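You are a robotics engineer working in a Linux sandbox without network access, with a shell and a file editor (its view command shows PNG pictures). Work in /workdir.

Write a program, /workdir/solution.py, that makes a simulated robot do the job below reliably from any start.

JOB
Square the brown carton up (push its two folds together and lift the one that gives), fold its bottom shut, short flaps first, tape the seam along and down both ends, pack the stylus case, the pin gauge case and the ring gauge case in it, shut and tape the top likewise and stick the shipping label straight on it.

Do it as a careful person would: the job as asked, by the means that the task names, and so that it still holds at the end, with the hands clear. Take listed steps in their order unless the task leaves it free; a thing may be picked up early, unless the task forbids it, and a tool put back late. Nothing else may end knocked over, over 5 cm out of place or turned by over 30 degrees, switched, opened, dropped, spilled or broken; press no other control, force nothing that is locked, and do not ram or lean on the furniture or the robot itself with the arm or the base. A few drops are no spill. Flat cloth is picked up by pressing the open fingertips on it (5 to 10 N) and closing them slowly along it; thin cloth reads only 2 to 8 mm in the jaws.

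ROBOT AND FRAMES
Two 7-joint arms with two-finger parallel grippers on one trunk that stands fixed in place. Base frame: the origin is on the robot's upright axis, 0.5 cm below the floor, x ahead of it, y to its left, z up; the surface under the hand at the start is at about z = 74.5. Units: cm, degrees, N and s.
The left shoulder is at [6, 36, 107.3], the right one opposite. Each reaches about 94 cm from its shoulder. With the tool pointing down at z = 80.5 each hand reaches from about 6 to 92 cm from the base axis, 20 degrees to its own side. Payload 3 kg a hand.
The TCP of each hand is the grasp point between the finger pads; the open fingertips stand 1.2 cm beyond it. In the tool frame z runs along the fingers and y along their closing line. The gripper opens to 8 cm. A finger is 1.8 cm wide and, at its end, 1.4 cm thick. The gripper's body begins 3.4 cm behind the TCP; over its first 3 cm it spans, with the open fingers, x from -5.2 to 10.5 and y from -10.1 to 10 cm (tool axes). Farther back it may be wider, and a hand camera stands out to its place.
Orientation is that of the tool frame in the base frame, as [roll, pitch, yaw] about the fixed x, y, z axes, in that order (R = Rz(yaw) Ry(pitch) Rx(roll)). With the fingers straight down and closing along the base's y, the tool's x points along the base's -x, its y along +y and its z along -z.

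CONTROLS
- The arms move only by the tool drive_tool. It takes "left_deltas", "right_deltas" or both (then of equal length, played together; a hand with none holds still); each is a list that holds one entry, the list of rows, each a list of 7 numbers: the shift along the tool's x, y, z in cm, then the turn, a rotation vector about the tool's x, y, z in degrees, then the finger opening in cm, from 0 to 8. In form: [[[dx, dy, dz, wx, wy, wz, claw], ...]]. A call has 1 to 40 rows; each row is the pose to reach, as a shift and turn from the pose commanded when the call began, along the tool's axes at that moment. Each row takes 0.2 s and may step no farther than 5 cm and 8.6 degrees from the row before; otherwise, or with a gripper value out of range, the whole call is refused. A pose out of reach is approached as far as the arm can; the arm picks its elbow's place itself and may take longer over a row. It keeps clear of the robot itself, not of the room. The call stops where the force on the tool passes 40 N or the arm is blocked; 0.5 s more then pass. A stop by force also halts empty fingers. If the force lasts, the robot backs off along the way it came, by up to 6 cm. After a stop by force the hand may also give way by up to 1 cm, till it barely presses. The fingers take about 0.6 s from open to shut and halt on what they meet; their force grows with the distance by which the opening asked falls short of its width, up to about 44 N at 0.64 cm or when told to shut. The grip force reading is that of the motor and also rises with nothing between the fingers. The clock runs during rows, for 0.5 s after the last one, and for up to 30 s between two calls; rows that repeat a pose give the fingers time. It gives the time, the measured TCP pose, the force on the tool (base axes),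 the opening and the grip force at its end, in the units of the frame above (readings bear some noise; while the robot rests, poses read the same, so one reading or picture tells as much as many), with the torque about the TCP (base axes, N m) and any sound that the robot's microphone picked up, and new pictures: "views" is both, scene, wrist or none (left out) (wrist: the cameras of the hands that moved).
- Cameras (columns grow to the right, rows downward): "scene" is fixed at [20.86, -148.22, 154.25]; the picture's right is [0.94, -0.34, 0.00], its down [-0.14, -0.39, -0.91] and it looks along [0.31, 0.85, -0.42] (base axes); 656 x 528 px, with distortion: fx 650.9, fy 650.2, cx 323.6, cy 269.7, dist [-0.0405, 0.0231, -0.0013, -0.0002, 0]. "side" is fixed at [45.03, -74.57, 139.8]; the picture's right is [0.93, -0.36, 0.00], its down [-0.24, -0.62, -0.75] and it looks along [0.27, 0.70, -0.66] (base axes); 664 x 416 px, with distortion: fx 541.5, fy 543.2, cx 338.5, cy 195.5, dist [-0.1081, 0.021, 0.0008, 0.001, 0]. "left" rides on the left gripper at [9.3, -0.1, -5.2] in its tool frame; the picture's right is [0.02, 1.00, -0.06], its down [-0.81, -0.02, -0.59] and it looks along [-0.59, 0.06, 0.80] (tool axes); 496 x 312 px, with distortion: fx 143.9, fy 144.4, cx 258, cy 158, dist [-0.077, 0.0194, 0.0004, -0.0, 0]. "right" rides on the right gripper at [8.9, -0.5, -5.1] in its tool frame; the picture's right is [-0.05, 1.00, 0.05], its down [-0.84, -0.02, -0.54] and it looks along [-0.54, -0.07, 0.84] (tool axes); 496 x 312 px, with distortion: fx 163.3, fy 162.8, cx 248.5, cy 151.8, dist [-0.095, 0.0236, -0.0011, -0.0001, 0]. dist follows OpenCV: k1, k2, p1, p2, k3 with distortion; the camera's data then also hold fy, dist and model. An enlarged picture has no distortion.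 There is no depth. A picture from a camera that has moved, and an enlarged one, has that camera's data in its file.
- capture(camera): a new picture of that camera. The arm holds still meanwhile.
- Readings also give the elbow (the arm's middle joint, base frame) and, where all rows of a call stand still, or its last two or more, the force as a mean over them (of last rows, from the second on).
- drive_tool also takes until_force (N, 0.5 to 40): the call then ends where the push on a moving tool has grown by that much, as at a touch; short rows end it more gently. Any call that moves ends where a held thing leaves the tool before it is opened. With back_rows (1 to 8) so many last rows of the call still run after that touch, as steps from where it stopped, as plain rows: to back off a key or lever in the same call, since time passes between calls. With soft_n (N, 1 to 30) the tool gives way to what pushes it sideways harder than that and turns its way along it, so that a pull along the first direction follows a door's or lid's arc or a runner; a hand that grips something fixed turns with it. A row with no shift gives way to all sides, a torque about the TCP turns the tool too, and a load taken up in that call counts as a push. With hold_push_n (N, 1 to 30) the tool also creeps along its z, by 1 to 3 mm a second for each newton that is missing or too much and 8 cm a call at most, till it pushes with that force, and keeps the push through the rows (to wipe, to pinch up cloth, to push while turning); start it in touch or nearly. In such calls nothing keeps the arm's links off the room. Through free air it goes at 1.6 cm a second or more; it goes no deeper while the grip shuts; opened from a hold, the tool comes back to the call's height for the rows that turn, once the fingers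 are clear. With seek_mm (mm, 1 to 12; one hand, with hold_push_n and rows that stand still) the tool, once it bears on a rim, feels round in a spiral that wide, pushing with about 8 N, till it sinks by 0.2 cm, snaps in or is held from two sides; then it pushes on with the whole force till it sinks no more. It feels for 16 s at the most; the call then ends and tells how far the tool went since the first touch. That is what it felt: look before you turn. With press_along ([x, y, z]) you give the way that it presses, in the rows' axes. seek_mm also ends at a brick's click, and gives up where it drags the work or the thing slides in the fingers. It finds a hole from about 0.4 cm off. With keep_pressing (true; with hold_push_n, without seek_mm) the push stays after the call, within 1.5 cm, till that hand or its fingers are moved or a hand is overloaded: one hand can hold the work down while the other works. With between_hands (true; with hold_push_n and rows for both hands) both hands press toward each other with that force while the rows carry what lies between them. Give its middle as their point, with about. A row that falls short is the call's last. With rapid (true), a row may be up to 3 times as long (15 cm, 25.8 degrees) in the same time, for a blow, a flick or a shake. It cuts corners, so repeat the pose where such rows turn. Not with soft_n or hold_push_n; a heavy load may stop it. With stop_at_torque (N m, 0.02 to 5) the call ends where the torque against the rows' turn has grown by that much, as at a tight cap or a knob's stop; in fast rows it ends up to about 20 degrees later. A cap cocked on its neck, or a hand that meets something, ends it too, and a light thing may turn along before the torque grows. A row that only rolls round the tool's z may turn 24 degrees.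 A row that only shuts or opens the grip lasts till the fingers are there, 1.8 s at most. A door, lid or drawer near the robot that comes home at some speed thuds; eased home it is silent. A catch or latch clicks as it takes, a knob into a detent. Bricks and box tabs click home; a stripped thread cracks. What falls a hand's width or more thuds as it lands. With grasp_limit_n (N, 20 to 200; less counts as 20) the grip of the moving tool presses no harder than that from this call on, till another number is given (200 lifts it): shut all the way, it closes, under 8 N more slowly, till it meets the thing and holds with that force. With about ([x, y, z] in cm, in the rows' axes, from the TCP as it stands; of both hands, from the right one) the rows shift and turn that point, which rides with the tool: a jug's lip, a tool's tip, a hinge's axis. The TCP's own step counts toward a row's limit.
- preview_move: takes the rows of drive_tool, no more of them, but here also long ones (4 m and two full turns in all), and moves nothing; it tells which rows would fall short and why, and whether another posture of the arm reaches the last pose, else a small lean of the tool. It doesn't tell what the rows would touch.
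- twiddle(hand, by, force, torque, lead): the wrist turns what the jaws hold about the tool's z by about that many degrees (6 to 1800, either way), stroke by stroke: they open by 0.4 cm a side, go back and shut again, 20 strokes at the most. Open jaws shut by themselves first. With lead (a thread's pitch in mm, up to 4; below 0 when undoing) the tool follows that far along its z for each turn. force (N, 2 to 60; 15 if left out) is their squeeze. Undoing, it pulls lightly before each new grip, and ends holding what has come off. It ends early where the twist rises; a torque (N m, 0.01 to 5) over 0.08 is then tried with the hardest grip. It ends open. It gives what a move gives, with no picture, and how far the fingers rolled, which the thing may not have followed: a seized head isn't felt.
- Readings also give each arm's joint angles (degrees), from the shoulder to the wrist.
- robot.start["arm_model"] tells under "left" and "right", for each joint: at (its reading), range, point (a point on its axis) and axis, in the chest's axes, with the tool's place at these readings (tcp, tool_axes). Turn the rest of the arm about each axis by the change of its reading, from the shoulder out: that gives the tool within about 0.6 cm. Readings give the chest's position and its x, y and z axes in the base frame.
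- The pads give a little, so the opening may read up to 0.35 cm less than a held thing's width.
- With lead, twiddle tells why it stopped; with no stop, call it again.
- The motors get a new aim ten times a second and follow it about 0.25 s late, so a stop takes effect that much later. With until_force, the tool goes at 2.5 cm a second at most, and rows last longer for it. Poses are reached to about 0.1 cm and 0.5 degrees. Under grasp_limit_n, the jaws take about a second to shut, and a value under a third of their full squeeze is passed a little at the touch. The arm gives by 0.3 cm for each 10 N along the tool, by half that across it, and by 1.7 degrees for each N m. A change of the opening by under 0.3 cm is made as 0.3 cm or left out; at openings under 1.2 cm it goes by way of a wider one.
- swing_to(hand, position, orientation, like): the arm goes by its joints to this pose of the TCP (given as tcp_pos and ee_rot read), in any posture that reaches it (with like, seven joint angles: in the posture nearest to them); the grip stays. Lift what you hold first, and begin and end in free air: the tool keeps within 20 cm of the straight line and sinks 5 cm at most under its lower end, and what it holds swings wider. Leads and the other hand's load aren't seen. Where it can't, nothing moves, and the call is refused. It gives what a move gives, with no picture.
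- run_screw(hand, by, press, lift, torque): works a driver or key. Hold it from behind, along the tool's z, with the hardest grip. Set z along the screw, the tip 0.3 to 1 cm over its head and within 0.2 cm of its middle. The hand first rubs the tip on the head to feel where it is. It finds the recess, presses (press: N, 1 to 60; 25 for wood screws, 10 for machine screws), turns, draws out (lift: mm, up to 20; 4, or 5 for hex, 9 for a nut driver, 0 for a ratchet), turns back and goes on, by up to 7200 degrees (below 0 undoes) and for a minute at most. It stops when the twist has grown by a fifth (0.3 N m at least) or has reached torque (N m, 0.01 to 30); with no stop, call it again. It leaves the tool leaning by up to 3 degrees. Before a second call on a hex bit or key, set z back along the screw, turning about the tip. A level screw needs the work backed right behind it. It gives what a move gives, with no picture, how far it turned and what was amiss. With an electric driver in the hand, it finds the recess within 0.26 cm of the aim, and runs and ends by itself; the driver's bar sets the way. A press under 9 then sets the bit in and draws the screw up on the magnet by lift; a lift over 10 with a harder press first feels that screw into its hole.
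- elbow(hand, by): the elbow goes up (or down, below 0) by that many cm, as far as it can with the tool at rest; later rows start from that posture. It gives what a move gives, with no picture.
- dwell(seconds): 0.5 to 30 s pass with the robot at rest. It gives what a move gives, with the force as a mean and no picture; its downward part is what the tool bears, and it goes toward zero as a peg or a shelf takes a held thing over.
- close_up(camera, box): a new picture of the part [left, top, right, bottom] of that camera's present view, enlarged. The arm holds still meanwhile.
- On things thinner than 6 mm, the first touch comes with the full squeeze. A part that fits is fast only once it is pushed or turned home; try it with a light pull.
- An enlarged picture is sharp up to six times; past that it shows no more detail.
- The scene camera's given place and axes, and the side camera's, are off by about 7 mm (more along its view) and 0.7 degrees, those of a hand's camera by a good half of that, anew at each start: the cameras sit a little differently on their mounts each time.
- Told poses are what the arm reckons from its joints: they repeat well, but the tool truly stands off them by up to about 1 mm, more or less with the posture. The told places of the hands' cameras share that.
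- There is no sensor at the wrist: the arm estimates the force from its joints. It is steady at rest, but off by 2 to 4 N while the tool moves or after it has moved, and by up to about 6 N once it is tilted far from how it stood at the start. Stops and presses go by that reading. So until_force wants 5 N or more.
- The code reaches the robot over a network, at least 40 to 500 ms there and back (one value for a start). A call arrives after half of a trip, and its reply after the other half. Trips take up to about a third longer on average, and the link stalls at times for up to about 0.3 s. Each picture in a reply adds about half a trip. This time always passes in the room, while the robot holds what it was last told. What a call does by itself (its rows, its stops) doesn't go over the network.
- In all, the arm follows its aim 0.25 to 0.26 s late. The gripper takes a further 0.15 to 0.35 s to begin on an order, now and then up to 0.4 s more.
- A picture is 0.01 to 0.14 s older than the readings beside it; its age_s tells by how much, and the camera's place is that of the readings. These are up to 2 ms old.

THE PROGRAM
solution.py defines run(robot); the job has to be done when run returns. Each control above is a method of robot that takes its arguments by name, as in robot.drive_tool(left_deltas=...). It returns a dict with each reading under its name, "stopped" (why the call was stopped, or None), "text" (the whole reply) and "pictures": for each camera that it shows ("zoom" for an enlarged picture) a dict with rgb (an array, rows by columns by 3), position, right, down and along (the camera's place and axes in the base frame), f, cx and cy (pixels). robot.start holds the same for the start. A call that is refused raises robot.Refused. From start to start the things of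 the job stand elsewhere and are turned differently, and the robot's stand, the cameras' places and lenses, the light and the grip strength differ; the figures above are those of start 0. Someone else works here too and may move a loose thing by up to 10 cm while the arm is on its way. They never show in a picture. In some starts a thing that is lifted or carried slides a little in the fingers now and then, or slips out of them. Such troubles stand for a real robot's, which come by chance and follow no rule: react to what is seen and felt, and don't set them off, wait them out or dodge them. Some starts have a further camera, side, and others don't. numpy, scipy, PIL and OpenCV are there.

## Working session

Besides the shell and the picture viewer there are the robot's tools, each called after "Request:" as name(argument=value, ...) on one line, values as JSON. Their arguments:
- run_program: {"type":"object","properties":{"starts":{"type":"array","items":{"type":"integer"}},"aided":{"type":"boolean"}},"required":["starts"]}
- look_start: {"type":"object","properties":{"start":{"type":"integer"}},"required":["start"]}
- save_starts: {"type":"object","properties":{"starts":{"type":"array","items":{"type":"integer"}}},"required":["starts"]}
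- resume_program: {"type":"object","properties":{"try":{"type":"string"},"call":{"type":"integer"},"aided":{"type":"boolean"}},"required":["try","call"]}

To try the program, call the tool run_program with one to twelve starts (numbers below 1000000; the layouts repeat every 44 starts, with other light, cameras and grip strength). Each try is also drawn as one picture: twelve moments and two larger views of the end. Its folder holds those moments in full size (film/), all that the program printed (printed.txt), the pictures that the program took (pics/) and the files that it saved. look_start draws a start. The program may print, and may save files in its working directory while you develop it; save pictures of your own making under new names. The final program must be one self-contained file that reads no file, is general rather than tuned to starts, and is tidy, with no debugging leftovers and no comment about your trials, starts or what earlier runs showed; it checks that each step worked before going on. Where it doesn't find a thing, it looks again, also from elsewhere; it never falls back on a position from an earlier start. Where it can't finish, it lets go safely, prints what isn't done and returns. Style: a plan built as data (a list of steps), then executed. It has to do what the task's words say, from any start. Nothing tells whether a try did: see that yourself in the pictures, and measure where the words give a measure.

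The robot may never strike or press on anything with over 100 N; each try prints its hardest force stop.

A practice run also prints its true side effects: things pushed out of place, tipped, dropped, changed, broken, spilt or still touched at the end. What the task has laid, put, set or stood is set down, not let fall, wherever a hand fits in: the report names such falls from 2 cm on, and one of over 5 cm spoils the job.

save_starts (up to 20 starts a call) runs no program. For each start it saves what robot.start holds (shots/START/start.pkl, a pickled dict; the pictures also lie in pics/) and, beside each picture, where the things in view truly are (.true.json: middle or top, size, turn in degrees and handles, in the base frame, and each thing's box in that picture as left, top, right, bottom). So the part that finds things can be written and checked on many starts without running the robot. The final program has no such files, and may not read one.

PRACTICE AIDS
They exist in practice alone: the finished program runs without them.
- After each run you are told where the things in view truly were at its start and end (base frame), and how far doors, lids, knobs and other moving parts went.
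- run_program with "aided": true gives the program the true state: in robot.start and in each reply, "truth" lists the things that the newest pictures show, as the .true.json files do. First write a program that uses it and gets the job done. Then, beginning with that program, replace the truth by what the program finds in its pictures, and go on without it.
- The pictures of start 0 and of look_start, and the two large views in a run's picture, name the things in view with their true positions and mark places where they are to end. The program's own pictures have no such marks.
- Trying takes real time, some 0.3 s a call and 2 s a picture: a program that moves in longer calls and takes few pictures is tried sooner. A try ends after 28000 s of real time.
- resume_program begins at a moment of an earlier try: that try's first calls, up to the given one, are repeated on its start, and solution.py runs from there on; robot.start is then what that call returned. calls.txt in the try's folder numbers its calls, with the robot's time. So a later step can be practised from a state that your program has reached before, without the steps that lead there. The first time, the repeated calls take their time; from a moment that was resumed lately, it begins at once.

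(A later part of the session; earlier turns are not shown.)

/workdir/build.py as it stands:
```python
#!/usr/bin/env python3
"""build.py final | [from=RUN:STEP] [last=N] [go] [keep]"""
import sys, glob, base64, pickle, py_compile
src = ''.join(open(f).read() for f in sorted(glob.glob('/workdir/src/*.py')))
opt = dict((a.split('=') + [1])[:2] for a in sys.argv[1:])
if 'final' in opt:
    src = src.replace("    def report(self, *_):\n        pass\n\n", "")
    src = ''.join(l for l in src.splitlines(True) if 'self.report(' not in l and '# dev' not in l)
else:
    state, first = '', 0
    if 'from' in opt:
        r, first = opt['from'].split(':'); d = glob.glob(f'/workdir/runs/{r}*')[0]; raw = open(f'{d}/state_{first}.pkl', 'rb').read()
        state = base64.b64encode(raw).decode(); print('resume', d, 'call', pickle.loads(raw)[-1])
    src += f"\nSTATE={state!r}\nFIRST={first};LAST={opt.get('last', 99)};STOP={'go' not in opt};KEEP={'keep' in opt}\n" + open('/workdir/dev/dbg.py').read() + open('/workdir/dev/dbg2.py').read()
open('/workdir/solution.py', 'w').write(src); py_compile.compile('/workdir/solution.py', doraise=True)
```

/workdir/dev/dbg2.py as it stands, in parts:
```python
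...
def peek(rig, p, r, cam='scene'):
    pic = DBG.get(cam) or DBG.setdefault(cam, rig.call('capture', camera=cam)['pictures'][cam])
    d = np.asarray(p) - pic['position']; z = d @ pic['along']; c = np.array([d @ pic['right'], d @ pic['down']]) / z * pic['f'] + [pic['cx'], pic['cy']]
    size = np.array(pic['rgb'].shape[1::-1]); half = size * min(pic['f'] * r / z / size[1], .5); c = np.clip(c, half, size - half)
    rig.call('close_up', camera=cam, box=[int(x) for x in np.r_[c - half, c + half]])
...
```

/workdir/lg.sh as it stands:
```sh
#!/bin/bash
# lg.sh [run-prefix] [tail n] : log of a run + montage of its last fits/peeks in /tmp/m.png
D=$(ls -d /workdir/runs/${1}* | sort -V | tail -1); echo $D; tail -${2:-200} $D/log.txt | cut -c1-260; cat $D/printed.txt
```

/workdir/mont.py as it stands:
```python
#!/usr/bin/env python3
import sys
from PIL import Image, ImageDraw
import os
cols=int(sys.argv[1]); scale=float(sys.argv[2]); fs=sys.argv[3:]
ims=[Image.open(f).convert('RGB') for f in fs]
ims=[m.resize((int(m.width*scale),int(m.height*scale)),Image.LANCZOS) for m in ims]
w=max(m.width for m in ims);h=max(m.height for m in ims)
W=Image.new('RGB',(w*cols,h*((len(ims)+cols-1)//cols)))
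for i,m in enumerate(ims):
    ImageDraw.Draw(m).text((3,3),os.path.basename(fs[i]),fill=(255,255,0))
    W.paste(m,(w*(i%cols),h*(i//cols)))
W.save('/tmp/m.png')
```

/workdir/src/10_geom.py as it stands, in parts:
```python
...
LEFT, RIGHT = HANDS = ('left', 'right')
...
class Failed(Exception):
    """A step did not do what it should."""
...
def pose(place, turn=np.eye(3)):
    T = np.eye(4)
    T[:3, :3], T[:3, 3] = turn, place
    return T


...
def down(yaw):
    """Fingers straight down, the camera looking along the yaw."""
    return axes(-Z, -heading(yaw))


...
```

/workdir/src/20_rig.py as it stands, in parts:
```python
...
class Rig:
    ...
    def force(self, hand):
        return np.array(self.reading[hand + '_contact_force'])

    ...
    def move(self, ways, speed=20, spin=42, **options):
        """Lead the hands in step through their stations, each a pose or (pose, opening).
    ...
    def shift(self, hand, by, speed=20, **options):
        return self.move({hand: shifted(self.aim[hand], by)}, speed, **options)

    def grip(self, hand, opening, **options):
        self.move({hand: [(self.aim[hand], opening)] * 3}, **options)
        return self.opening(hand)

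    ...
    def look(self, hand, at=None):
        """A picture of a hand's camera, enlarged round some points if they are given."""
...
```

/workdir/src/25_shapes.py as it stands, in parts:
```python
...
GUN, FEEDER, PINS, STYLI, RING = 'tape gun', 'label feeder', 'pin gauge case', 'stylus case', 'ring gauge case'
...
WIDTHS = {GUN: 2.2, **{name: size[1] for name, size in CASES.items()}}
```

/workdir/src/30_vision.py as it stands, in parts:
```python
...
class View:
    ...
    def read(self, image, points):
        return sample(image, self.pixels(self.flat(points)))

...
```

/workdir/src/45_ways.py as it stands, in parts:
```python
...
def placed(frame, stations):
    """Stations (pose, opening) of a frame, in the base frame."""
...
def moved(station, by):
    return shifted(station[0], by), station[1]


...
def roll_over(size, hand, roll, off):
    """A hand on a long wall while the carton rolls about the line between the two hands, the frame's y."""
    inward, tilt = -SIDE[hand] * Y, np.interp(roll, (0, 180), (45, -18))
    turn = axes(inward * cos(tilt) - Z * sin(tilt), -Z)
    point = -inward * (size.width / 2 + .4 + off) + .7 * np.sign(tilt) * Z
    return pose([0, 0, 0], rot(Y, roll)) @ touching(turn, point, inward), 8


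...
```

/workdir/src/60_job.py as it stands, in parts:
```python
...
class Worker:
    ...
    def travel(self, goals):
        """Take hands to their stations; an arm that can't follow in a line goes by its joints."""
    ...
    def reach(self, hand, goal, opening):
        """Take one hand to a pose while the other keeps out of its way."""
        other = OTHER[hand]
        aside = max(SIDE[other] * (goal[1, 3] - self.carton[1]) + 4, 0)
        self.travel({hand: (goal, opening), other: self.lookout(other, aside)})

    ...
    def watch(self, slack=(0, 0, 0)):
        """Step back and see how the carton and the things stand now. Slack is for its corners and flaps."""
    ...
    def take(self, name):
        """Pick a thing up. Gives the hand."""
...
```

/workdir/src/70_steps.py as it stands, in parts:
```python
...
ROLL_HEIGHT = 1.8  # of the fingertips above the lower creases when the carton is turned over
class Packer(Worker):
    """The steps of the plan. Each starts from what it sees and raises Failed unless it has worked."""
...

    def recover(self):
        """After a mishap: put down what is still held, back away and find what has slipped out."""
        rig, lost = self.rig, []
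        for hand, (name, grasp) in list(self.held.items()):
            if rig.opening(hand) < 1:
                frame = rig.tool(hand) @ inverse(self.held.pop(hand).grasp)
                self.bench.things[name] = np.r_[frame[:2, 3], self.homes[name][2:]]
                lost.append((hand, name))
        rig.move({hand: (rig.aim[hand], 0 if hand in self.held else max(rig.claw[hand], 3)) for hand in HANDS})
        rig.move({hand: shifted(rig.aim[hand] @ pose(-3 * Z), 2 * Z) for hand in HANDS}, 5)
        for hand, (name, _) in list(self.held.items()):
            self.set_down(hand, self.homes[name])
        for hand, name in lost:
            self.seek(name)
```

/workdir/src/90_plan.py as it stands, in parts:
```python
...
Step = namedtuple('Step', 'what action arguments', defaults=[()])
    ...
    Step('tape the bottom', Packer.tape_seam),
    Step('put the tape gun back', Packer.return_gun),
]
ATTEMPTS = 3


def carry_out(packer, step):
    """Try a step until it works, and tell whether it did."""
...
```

```bash
cd /workdir && ./lg.sh 070 | tail -n +9 | sed 's/ [lr][btw]=[0-9-]*//g' | cut -c1-250; ./mont.py 3 .8 $(ls runs/070*/fit*.jpg | tail -2) $(ls runs/070*/pics/*.png | tail -1)
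```

```text
#115 t=263.6 r:[ 77.8 -55.2 83.4] e=0.07 F=[-1 1 -5] g=2.2 bb=38 fb=45 
#116 t=265.6 r:[ 69.8 -55.2 91.4] e=0.13 F=[ 0 2 -5] g=2.2 bb=38 fb=45 
#117 t=272.4 r:[ 63.2 -30.7 120.9] e=0.06 F=[ 4 1 -4] g=2.2 bb=38 fb=45 
#118 t=275.9 l:[ 46.5 -24.4 122.9] e=0.21 F=[-0 1 0] g=8.0 bb=38 fb=45 
   grasp 0.68 4.97 2.53 8.02 
#121 t=280.6 l:[ 48 -24.7 98.8] e=0.17 F=[-1 -0 1] g=8.0 bb=38 fb=45 
#122 t=284.2 l:[ 48.1 -24.7 93.6] e=0.75 F=[-0 1 10] g=4.4 bb=90 fb=90 
#123 t=288.1 r:[ 71.9 -13.7 105.4] e=0.06 F=[ 2 4 -4] g=2.2 bb=90 fb=90 
#124 t=295.5 r:[ 63.4 -17.3 112.2] e=0.20 F=[3 5 4] g=2.2 bb=90 fb=90 heard: rip, rip, rip
#125 t=301.6 l:[ 52.9 -15.9 94.2] e=0.07 F=[-1 0 0] g=7.1 bb=90 fb=90 
#126 t=303.2 l:[ 52.9 -16 93.9] e=0.60 F=[-2 1 10] g=7.1 bb=90 fb=90 
#127 t=311.9 r:[ 35.7 -29.4 106.6] e=0.18 F=[2 4 1] g=2.2 bb=90 fb=90 heard: rip, rip, rip, rip, rip, rip
#128 t=318.3 r:[ 30.7 -31.7 98.2] e=0.12 F=[ 3 3 -4] g=2.2 bb=90 fb=90 heard: rip
#129 t=322.1 r:[ 37.5 -28.7 104.4] e=0.15 F=[ 1 2 -3] g=2.2 bb=90 fb=90 heard: snap
#130 t=325.2 r:[ 34.1 -30.2 113.6] e=0.16 F=[ 2 3 -4] g=2.2 bb=90 fb=90 
#131 t=329.2 r:[ 63.2 -30.6 120.9] e=0.03 F=[ 1 4 -3] g=2.2 bb=90 fb=90 
#132 t=331.0 l:[ 52.1 -14.1 98.4] e=0.14 F=[-2 1 0] g=7.1 bb=90 fb=90 
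== 7 put the tape gun back (call 132)
#133 t=339.5 r:[ 78 -55 80.4] e=0.13 F=[-0 2 -4] g=2.2 l:[ 38 6.6 114.9] e=0.05 F=[-1 1 1] g=0.0 bb=90 fb=90 
#134 t=341.7 r:[ 78 -55.1 77.4] e=0.18 F=[-1 3 1] g=2.2 bb=90 fb=90 
#135 t=344.3 r:[ 78 -55.1 77.4] e=0.21 F=[-2 2 0] g=5.2 bb=90 fb=90 
#136 t=345.5 r:[ 77.4 -55.6 83.2] e=0.08 F=[0 2 0] g=5.2 bb=90 fb=90 
#137 t=349.8 r:[ 37.9 -49.4 114.8] e=0.11 F=[-2 1 -1] g=0.0 bb=90 fb=90 
   carton 0.83 55.38 -21.47 23.87 74.86 90.00 90.00 86.76 | true [55.5, -21.3, 91.6] -156.0 bb=90 fb=90
== 8 x (call 139)
== end (call 141)
```

View /tmp/m.png

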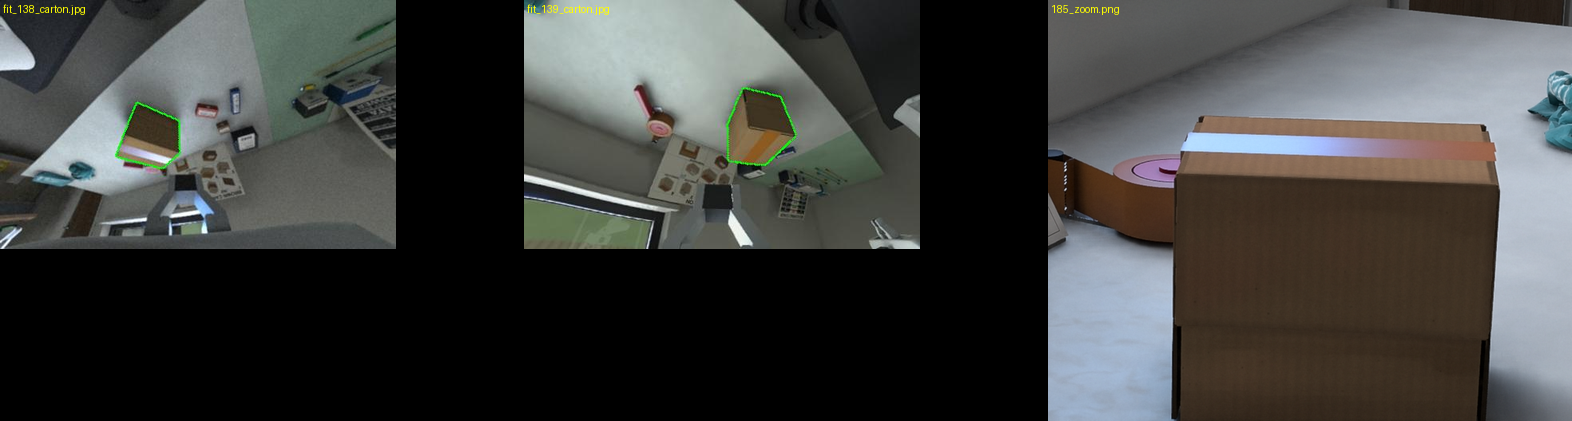

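```bash
cd /workdir && python3 - <<'E'
s=open('src/70_steps.py').read()
a=s.index("    def recover")
s=s[:a]+'''    def turn_over(self):
        """Take the carton between both hands and roll it end over end onto its taped bottom."""
        rig, size, frame = self.rig, self.size, self.frame(15)
        first, high, last = size.flap + ROLL_HEIGHT, 16, size.height + .4 - ROLL_HEIGHT

        def both(*steps):
            return placed(frame, {hand: [moved(roll_over(size, hand, roll, off), z * Z) for roll, off, z in steps]
                                  for hand in HANDS})
        self.travel({hand: way[0] for hand, way in both((0, 2.5, first)).items()})
        rig.move(both((0, -.45, first)), 2)
        if (rig.force(LEFT) - rig.force(RIGHT)) @ frame[:3, 1] / 2 < 4:
            raise Failed('the carton is not between the hands')
        rig.move(both((0, -.45, high), *((roll, -.45, high) for roll in range(10, 91, 10))), 6, 25)
        peek(rig, self.carton[[0,1,3]] + 20*Z, 14); rig.look(LEFT); rig.look(RIGHT) # dev
        rig.move(both(*((roll, -.45, high) for roll in range(100, 181, 10))), 6, 25)
        rig.move(both((180, -.45, last + 1), (180, -.45, last)), 4)
        self.rim, self.carton[4:] = size.height + .2, (90, 0, 0)
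        rig.move(both((180, 3, last + .2)), 3)
        self.watch()

    def pack(self, name, x, yaw):
        """Put a case into the carton."""
        rig, size = self.rig, self.size
        hand = self.take(name)
        grasp = self.held[hand].grasp
        goal = self.frame(15) @ pose([x, 0, self.rim + size.flap - 2.8], down(yaw))
        self.reach(hand, goal, 0)
        rig.grip(hand, WIDTHS[name] + 1.5)
        del self.held[hand]
        rig.shift(hand, 10 * Z); rig.look(hand)

'''+s[a:]
open('src/70_steps.py','w').write(s)
s=open('src/90_plan.py').read()
s=s.replace("Packer.return_gun),\n","""Packer.return_gun),
    Step('turn the carton over', Packer.turn_over),
    Step('pack the stylus case', Packer.pack, (STYLI, 0, -90)),
    Step('pack the pin gauge case', Packer.pack, (PINS, -5.5, -90)),
    Step('pack the ring gauge case', Packer.pack, (RING, 5.5, 0)),
""")
open('src/90_plan.py','w').write(s)
E
./build.py from=070:8
```

```text
resume /workdir/runs/070_start2 call 139
```

Request:
resume_program(try="070_start2", call=139, aided=true)

```text
start 2: the program ran to its end; ended at 392 s after 18 calls; force stops 0; side effects: none; picture: runs/071_start2/film.png
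truly, at the start (base frame, cm): brown carton middle [64.6, -13.0, 75.0], turned -87.0 degrees; stylus case middle [64.8, 15.0, 76.2], turned -15.0 degrees; brown carton inside top [60.2, -13.2, 82.4], turned -87.0 degrees; pin gauge case middle [62.2, 3.1, 76.4], turned -134.0 degrees; ring gauge case middle [76.2, 5.6, 76.5], turned -95.0 degrees; shipping label middle [86.7, 12.5, 82.4], turned -100.0 degrees; brown carton back bottom flap middle [56.6, -27.9, 75.9], turned to 0.0 degrees (shut 90.0, open 0.0); brown carton right bottom flap middle [57.2, -30.5, 75.3], turned to -0.0 degrees (shut 90.0, open 0.0); brown carton back wall middle [65.3, -27.4, 75.9], turned to 178.0 degrees (shut 90.0, open 0.0); brown carton right wall middle [65.5, -30.1, 75.3], turned to 2.0 degrees (shut 90.0, open 0.0); brown carton front bottom flap middle [55.9, -13.5, 75.0], turned to 0.0 degrees (shut 90.0, open 0.0); brown carton left bottom flap middle [56.1, -10.8, 75.7], turned to 0.0 degrees (shut 90.0, open 0.0); brown carton back top flap middle [74.0, -27.0, 75.9], turned to 0.0 degrees (shut 90.0, open 0.0); brown carton right top flap middle [73.8, -29.6, 75.3], turned to -0.0 degrees (shut 90.0, open 0.0); brown carton left wall middle [64.5, -10.4, 75.7], turned to 2.0 degrees (shut 90.0, open 0.0); brown carton front top flap middle [73.3, -12.6, 75.0], turned to 0.0 degrees (shut 90.0, open 0.0)
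truly, at the end (base frame, cm): brown carton middle [48.9, -16.3, 85.1], turned -66.0 degrees; stylus case middle [64.8, 15.0, 76.2], turned -15.0 degrees; pin gauge case middle [62.2, 3.1, 76.4], turned -134.0 degrees; ring gauge case middle [76.2, 5.6, 76.5], turned -95.0 degrees; shipping label middle [86.7, 12.5, 82.4], turned -100.0 degrees; brown carton right top flap middle [44.3, -26.5, 95.1], turned to 0.0 degrees (shut 90.0, open 0.0); brown carton back top flap middle [46.9, -33.3, 85.0], turned to 0.4 degrees (shut 90.0, open 0.0); brown carton right wall middle [51.9, -23.1, 95.1], turned to 89.4 degrees (shut 90.0, open 0.0)
truly, parts that move: brown carton back bottom flap turns from 90 (shut) to 0 (open) degrees: 0 at the start, 0 to 90.3 on the way, 90.2 at the end; brown carton right bottom flap turns from 90 (shut) to 0 (open) degrees: -0 at the start, -0 to 90 on the way, 89.9 at the end; brown carton back wall turns from 90 (shut) to 0 (open) degrees: 178 at the start, 90.6 to 178 on the way, 90.6 at the end; brown carton right wall turns from 90 (shut) to 0 (open) degrees: 2 at the start, 2 to 89.4 on the way, 89.4 at the end; brown carton front bottom flap turns from 90 (shut) to 0 (open) degrees: 0 at the start, 0 to 90.3 on the way, 90.2 at the end; brown carton left bottom flap turns from 90 (shut) to 0 (open) degrees: 0 at the start, 0 to 90 on the way, 89.9 at the end; brown carton back top flap turns from 90 (shut) to 0 (open) degrees: 0 at the start, 0 to 1.2 on the way, 0.4 at the end; brown carton right top flap turns from 90 (shut) to 0 (open) degrees: -0 at the start, -0 to -0 on the way, 0 at the end
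```

```bash
cd /workdir && ./lg.sh 071 | sed 's/ [a-z][bw]=[0-9-]*//g' | cut -c1-220; ls runs/071*/pics | head -12
```

```text
/workdir/runs/071_start2
== 8 turn the carton over (call 139)
#140 t=354.6 l:[ 50.8 -11.1 85 ] e=0.15 F=[-2 1 1] g=8.0 r:[ 60 -31.9 85 ] e=0.08 F=[0 2 0] g=8.0 
#141 t=356.9 l:[ 51.9 -13.2 84.9] e=0.45 F=[-7 14 1] g=8.0 r:[ 59 -29.9 85.1] e=0.64 F=[ 7 -10 1] g=8.0 
#142 t=364.3 l:[ 52.4 -13.2 91.1] e=0.52 F=[-6 12 8] g=7.9 r:[ 59.3 -29.6 91.1] e=0.63 F=[ 8 -6 9] g=7.9 
#147 t=372.1 l:[ 51.9 -13.3 91.2] e=0.36 F=[-7 12 -0] g=8.0 r:[ 59 -29.8 91.3] e=0.58 F=[ 6 -8 -0] g=8.0 
#148 t=375.1 l:[ 51.8 -13.4 83.7] e=0.37 F=[-7 11 1] g=8.0 r:[ 58.9 -29.8 83.8] e=0.58 F=[ 6 -8 0] g=8.0 
#149 t=377.0 l:[ 50.6 -10.6 84 ] e=0.16 F=[-2 2 -0] g=8.0 r:[ 60.2 -32.3 83.9] e=0.09 F=[ 2 2 -0] g=8.0 
#150 t=383.5 l:[ 38 6.5 114.9] e=0.08 F=[-1 0 -0] g=0.0 r:[ 37.9 -49.4 114.9] e=0.10 F=[-1 2 -0] g=0.0 
#151 t=388.6 swing right [  6. -51. -28. 149. -10.  68. -47.]
   carton 0.33 49.90 -23.27 26.02 74.86 90.00 0.00 0.00
#154 t=390.9 l:[ 35 10.6 121.8] e=0.07 F=[-1 2 -1] g=0.0 r:[ 35 -53.5 121.8] e=0.04 F=[-0 2 -0] g=0.0 
   carton 0.34 49.76 -23.73 23.73 74.86 90.00 0.00 0.00
!! Failed('the carton does not stand as it should') ['turn_over:1557', 'watch:1086']
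184_right.json
184_right.png
188_scene.json
188_scene.png
189_zoom.json
189_zoom.png
190_left.json
190_left.png
191_right.json
191_right.png
198_left.json
198_left.png
```

```bash
cd /workdir && ./mont.py 3 .7 runs/071*/pics/189_zoom.png runs/071*/pics/190_left.png $(ls runs/071*/pics/*zoom.png | tail -1); ls runs/071*/film
```

```text
00_251s.png
01_266s.png
02_281s.png
03_281s.png
04_295s.png
05_312s.png
06_329s.png
07_349s.png
08_365s.png
09_365s.png
10_389s.png
11_392s.png
```

View /tmp/m.png

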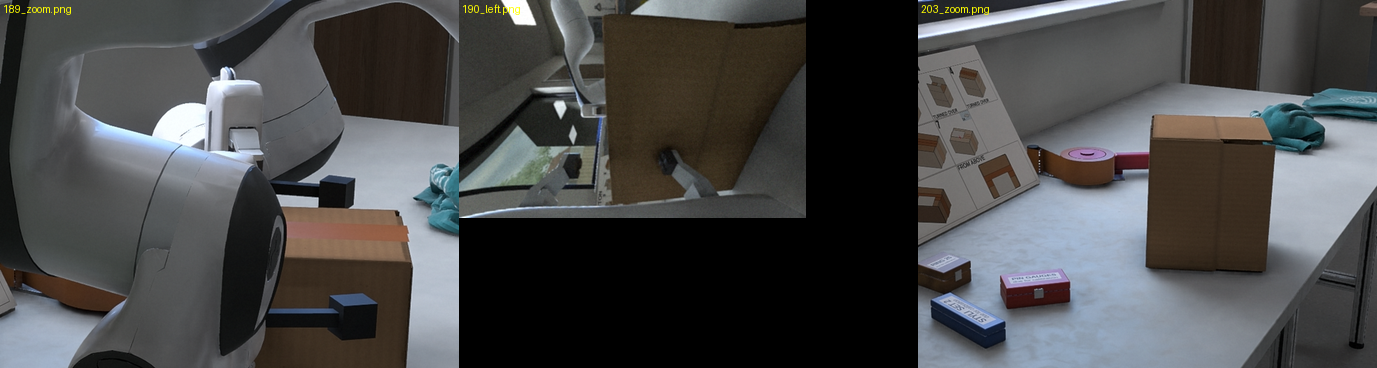

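```bash
cd /workdir && ls && wc -l src/*.py && cat src/70_steps.py src/90_plan.py
```

```text
__pycache__
build.py
dev
ex.sh
last.sh
lg.sh
mont.py
pics
runs
see.sh
shots
solution.py
src
start0
xp.sh
  118 src/10_geom.py
  127 src/20_rig.py
  112 src/25_shapes.py
  213 src/30_vision.py
  141 src/40_find.py
  160 src/45_ways.py
  112 src/50_bench.py
  340 src/60_job.py
  260 src/70_steps.py
   43 src/90_plan.py
 1626 total


# ---------------------------------------------------------------- the steps

ROLL_HEIGHT = 1.8  # of the fingertips above the lower creases when the carton is turned over


class Packer(Worker):
    """The steps of the plan. Each starts from what it sees and raises Failed unless it has worked."""

    def measure_carton(self):
        """Find the flat carton, feel the bench's height through it and true up both cameras on it."""
        rig = self.rig
        views = self.overview()
        for view in views[:2]:
            view.balance(block(range(40, 85), range(-70, 20), (74.5,)))
        self.carton = read_slots(views, find_flat_carton(views[:2]))
        middle = self.carton[[0, 1, 3]]
        for hand, turn in ((LEFT, 30), (LEFT, -30), (RIGHT, -45), (RIGHT, 45)):
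            goal = within(hand, eyeing(middle, bearing(middle - SHOULDER[hand]) + turn, 34, 31), 64)
            self.travel({hand: (goal, 8), OTHER[hand]: self.lookout(OTHER[hand], 8)})
            views.append(rig.look(hand))
        for view in views[4:]:
            _, values = search(flat_carton, self.carton, 'card', [view], 12, (0,), cell=1)
            if np.linalg.norm((values - self.carton)[:2]) > 3.5:
                raise Failed('the carton moved while it was measured')
        self.travel({RIGHT: (pose(middle + 5 * Z, down(wrap(self.carton[2], 180))), 8)})
        if not rig.shift(RIGHT, -6 * Z, 1.5, until_force=7):
            raise Failed('the carton was not felt')
        rig.shift(RIGHT, -.3 * Z)
        self.carton[3] = rig.tool(RIGHT)[2, 3] - FINGERTIP - .74 - .035 * self.carton[6]
        rig.shift(RIGHT, 4 * Z)
        for _ in range(2):
            support, self.carton = calibrate(views, self.carton)
            self.carton = read_slots(views, self.carton)
        self.report('carton', support, self.carton, flat_carton, [])
        if support < .7:
            raise Failed('the pictures of the carton disagree')
        length, breadth, width = self.carton[4:]
        self.size = Size(length - width, width, breadth - width - .15)

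    def survey_bench(self):
        """Find the tools, the cases, the leaflet and the bench's edge."""
        views, z, things = self.overview(), self.carton[3], {}
        edge = find_edge(views[:2], self.carton)
        views = [view.without(self.bodies()) for view in views]
        for name, kind in KINDS.items():
            things[name] = self.identify(name, views, z)
            views = [view.without((kind.shape if name == FEEDER else kind.bulk)(things[name])) for view in views]
        self.bench = Bench(z, edge, find_leaflet(views[2:], z), find_clutter(views, z), things)

    def square_up(self):
        """Push the two folds together, lift the one that gives and bend the carton past square."""
        rig, size = self.rig, self.size
        self.watch()
        self.settle(needs_to_open(size))
        frame = self.frame()
        e = frame[:3, 0]

        def both(stations, speed, **options):
            return rig.move(placed(frame, dict(zip(HANDS, map(list, zip(*stations))))), speed, **options)

        def squeezing(by, lift):
            return stop_fold(size, by + .2), lift_fold(size, 2, (.2 - by) * X + lift * Z)
        self.travel(placed(frame, {hand: moved(station, 3 * Z) for hand, station in zip(HANDS, squeezing(-1.2, 0))}))
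        both([squeezing(-1.2, .05)], 5)
        lift = .1 + rig.aim[RIGHT][2, 3] - rig.tool(RIGHT)[2, 3]
        by, push = 0, 0
        while push < 5:
            by += .15
            if by > 1.3:
                raise Failed('the folds are not felt')
            both([squeezing(by, lift)], 2)
            push = (rig.force(RIGHT) - rig.force(LEFT)) @ e / 2
        both([squeezing(by + .05, 2)], 2)
        both([squeezing(by + .7, 2)], .7)
        arc = [(stop_fold(size, np.interp(corner, (12, 40, 64), (by + .9, by + .2, .1)), corner),
                lift_fold(size, corner, -np.interp(corner, (12, 30, 76), (by + .3, .3, .1)) * (X * cos(corner) + Z * sin(corner))))
               for corner in range(12, 77, 4)]
        if both(arc[:9], 5, until_force=14):
            raise Failed('the fold does not give')
        both(arc[9:], 3)
        press = .6
        for _ in range(2):
            rig.move({RIGHT: placed(frame, lift_fold(size, 77, -press * Z))}, 2)
            press += np.clip((16 - rig.force(RIGHT)[2]) * .035, -.4, .4)
        if rig.force(RIGHT)[2] < 7:
            raise Failed('the carton has not risen')
        both([(stop_fold(size, (77 - corner) / 8, 76), lift_fold(size, corner, -press * Z)) for corner in range(78, 91, 4)], 3)
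        rig.move({LEFT: placed(frame, [moved(stop_fold(size, -5, 76), 2 * Z), moved(stop_fold(size, -13), 16 * Z)])})
        corners = [*range(90, 131, 5), 131, 131, *range(130, 54, -5)]
        depths = [press - .25 * ramp(c, 110, 120) for c in corners[:11]] + [np.interp(c, (75, 95), (.1, press - .25)) for c in corners[11:]]
        bending = [placed(frame, lift_fold(size, corner, -depth * Z)) for corner, depth in zip(corners, depths)]
        rig.move({RIGHT: bending[:11]}, 7)
        rig.move({RIGHT: bending[11:]}, 7)
        rig.shift(RIGHT, 2 * e + 3 * Z)
        self.state, self.rim = 'lying', size.flap + size.height
        self.carton = np.r_[apply(frame, (cos(57) - 1) * size.width / 2 * X)[:2], self.carton[2:4], 57, 0, 0]
        self.watch((20, 0, 0))

    def stand_up(self):
        """Stand the carton on its top flaps, by one of its bottom flaps."""
        rig, size, frame, corner = self.rig, self.size, self.frame(), self.carton[4]
        pinch = frame @ raise_tube(size, corner, 90, 0)
        self.travel({RIGHT: (pinch @ pose(-4 * Z), 3.5)})
        rig.move({RIGHT: pinch}, 6)
        if not .15 < rig.grip(RIGHT, 0) < .9:
            raise Failed('the flap is not between the fingers')
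        rig.move({RIGHT: [frame @ raise_tube(size, np.interp(tilt, (0, 90), (66, corner)), tilt, 3.5)
                          for tilt in range(90, -1, -10)]}, 8, 25)
        rig.move({RIGHT: frame @ raise_tube(size, 66, 0, -.3)}, 1.5, until_force=5)
        rig.grip(RIGHT, 3.5)
        rig.shift(RIGHT, 5 * Z)
        self.state, self.carton[4] = 'standing', 66
        self.watch((20, 0, 0))

    def fold_shorts(self):
        """Crease both short flaps at once, which also pulls the carton square."""
        size, rim = self.size, self.rim
        self.settle(needs_for_shorts(size, rim), (10, 0, 0))
        frame = self.frame(90)

        def both(*steps):
            return placed(frame, {hand: [push_short(size, rim, hand, *step) for step in steps] for hand in HANDS})
        self.travel({hand: way[0] for hand, way in both((0, 4.5)).items()})
        self.rig.move(both((0, 1.2), (0, 0)), 2.5)
        self.rig.move(both(*((bend, 0) for bend in (*range(8, 111, 9), 116, 116, 100, 85, 70, 55))), 2.5)
        self.rig.move({hand: shifted(self.rig.aim[hand], SIDE[hand] * 4 * frame[:3, 0] + 3 * Z) for hand in HANDS}, 8)
        self.carton[4:6] = 88, 60
        self.watch((5, 20, 0))
        if self.carton[5] < 40:
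            raise Failed('the short flaps have not stayed down')

    def fold_longs(self):
        """Crease both long flaps over the short ones, which the left hand holds down at first."""
        rig, size, rim = self.rig, self.size, self.rim
        self.settle(needs_to_seal(size, rim, gun_grasp(), size.flap + ROLL_HEIGHT if rim > size.height + 1 else None), (5, 10, 0))
        frame = self.frame(15)

        def riding(hand, bends, off=None):
            return placed(frame, [ride_long(size, rim, hand, bend, off) for bend in bends])
        holding = placed(frame, [hold_shorts(size, rim, bend) for bend in range(50, 96, 5)])
        self.travel({LEFT: moved(holding[0], Z), RIGHT: riding(RIGHT, [0], 1.5)[0]})
        rig.move({LEFT: holding}, 4)
        rig.move({RIGHT: riding(RIGHT, (0, 10, 20, 30, 38))}, 3)
        rig.shift(LEFT, 11 * Z, 10)
        self.travel({LEFT: self.lookout(LEFT)})
        for hand, first in ((RIGHT, 40), (LEFT, 0)):
            if not first:
                self.travel({hand: riding(hand, [0], 1.5)[0], OTHER[hand]: self.lookout(OTHER[hand])})
            rig.move({hand: riding(hand, (*range(first, 91, 10), 90, 90))}, 3, 20)
            rig.move({hand: riding(hand, (80, 70, 60), 0) + riding(hand, [50], .5) + riding(hand, [35], 2)}, 6)
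        self.carton[4:] = 88, 85, 40
        self.watch((3, 0, 20))
        if self.carton[6] < 27:
            raise Failed('the long flaps have not stayed down')

    def raise_gun(self):
        """Hold the tape gun upright beside the carton and see how it sits in the fingers."""
        rig = self.rig
        self.take(GUN)
        rig.shift(RIGHT, 8 * (Z - X), 10)
        self.travel({RIGHT: placed(self.frame(15), show_gun(self.size, gun_grasp()))})
        tool = rig.tool(RIGHT)

        def shape(values):
            return [apply(tool @ inverse(gun_grasp(*values)), part) for part in GUN_PARTS]
        points = np.concatenate(shape(()))
        self.travel({LEFT: (within(LEFT, eyeing(points.mean(0), self.carton[2] - 45, 60, 31), 66), 8)})
        rig.look(LEFT)
        views = [rig.look(LEFT, points)]
        support, values = max((fit(shape, (along, 2.6, droop), (2, .6, 8), 'black', views, (2, 1.4, 1, .6, .4))
                               for along, droop in product((5, 3), (2, 8, 13, 18))), key=lambda match: match[0])
        self.report('grasp', support, values, shape, views)
        if support < .4:
            raise Failed('the tape gun is not seen in the fingers')
        self.held[RIGHT] = Load(GUN, gun_grasp(*values))
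        return gun_grasp(*values)

    def tape_seam(self):
        """Hold the long flaps shut and run the tape up the far end, along the seam and down the near end."""
        rig, size, rim = self.rig, self.size, self.rim
        grasp = self.raise_gun()
        frame = self.frame(15)
        course = {part: placed(frame, [roll_tape(grasp, *station) for station in stations])
                  for part, stations in tape_course(size, rim).items()}
        shutting = placed(frame, [hold_longs(size, rim, bend) for bend in range(35, 91, 5)])
        self.travel({LEFT: moved(shutting[0], Z)})
        rig.move({LEFT: shutting + [moved(shutting[-1], -.6 * Z)]}, 4)
        rig.move({RIGHT: course['start']}, 10)
        rig.heard = ''
        rig.move({RIGHT: course['up']}, 2.5)
        if 'rip' not in rig.heard:
            raise Failed('the tape has not caught')
        holding = placed(frame, steady(size, rim))
        rig.move({LEFT: placed(frame, [moved(hold_longs(size, rim, 90), by) for by in ([-1, .5, .7], [-4, 16, 2])])
                  + placed(frame, [moved(steady(size, rim), by) for by in ([0, 8, 6], .8 * Z)])}, 10)
        rig.move({LEFT: moved(holding, -.1 * Z)}, 1.5)
        rig.move({RIGHT: course['along']}, 4, 25)
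        rig.move({RIGHT: course['down']}, 2.5)
        rig.move({RIGHT: course['cut']}, 4, 10)
        if 'snap' not in rig.heard:
            raise Failed('the tape has not been cut')
        rig.move({RIGHT: course['off']}, 6)
        self.travel({RIGHT: placed(frame, show_gun(size, grasp))})
        rig.move({LEFT: placed(frame, moved(steady(size, rim), [0, 2, 5]))}, 6)

    def return_gun(self):
        """Lay the tape gun where it lay."""
        if RIGHT not in self.held:
            self.take(GUN)
        self.set_down(RIGHT, self.homes[GUN])
        self.carton[4:] = 90, 90, 88
        self.watch((0, 0, 15))

    def turn_over(self):
        """Take the carton between both hands and roll it end over end onto its taped bottom."""
        rig, size, frame = self.rig, self.size, self.frame(15)
        first, high, last = size.flap + ROLL_HEIGHT, 16, size.height + .4 - ROLL_HEIGHT

        def both(*steps):
            return placed(frame, {hand: [moved(roll_over(size, hand, roll, off), z * Z) for roll, off, z in steps]
                                  for hand in HANDS})
        self.travel({hand: way[0] for hand, way in both((0, 2.5, first)).items()})
        rig.move(both((0, -.45, first)), 2)
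        if (rig.force(LEFT) - rig.force(RIGHT)) @ frame[:3, 1] / 2 < 4:
            raise Failed('the carton is not between the hands')
        rig.move(both((0, -.45, high), *((roll, -.45, high) for roll in range(10, 91, 10))), 6, 25)
        peek(rig, self.carton[[0,1,3]] + 20*Z, 14); rig.look(LEFT); rig.look(RIGHT) # dev
        rig.move(both(*((roll, -.45, high) for roll in range(100, 181, 10))), 6, 25)
        rig.move(both((180, -.45, last + 1), (180, -.45, last)), 4)
        self.rim, self.carton[4:] = size.height + .2, (90, 0, 0)
        rig.move(both((180, 3, last + .2)), 3)
        self.watch()

    def pack(self, name, x, yaw):
        """Put a case into the carton."""
        rig, size = self.rig, self.size
        hand = self.take(name)
        grasp = self.held[hand].grasp
        goal = self.frame(15) @ pose([x, 0, self.rim + size.flap - 2.8], down(yaw))
        self.reach(hand, goal, 0)
        rig.grip(hand, WIDTHS[name] + 1.5)
        del self.held[hand]
        rig.shift(hand, 10 * Z); rig.look(hand)

    def recover(self):
        """After a mishap: put down what is still held, back away and find what has slipped out."""
        rig, lost = self.rig, []
        for hand, (name, grasp) in list(self.held.items()):
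            if rig.opening(hand) < 1:
                frame = rig.tool(hand) @ inverse(self.held.pop(hand).grasp)
                self.bench.things[name] = np.r_[frame[:2, 3], self.homes[name][2:]]
                lost.append((hand, name))
        rig.move({hand: (rig.aim[hand], 0 if hand in self.held else max(rig.claw[hand], 3)) for hand in HANDS})
        rig.move({hand: shifted(rig.aim[hand] @ pose(-3 * Z), 2 * Z) for hand in HANDS}, 5)
        for hand, (name, _) in list(self.held.items()):
            self.set_down(hand, self.homes[name])
        for hand, name in lost:
            self.seek(name)


# ---------------------------------------------------------------- the plan

Step = namedtuple('Step', 'what action arguments', defaults=[()])
PLAN = [
    Step('measure the flat carton', Packer.measure_carton),
    Step('survey the bench', Packer.survey_bench),
    Step('square the carton up', Packer.square_up),
    Step('stand it bottom up', Packer.stand_up),
    Step('fold the short bottom flaps', Packer.fold_shorts),
    Step('fold the long bottom flaps', Packer.fold_longs),
    Step('tape the bottom', Packer.tape_seam),
    Step('put the tape gun back', Packer.return_gun),
    Step('turn the carton over', Packer.turn_over),
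    Step('pack the stylus case', Packer.pack, (STYLI, 0, -90)),
    Step('pack the pin gauge case', Packer.pack, (PINS, -5.5, -90)),
    Step('pack the ring gauge case', Packer.pack, (RING, 5.5, 0)),
]
ATTEMPTS = 3


def carry_out(packer, step):
    """Try a step until it works, and tell whether it did."""
    for _ in range(ATTEMPTS):
        try:
            step.action(packer, *step.arguments)
            return True
        except Failed as failure:
            print(f'Could not {step.what}: {failure}.')
        try:
            packer.recover()
        except Failed as failure:
            print(f'Could not step back: {failure}.')
    return False


def run(robot):
    packer = Packer(robot)
    for done, step in enumerate(PLAN):
        if not carry_out(packer, step):
            print('Not done: ' + '; '.join(left.what for left in PLAN[done:]) + '.')
            return
```

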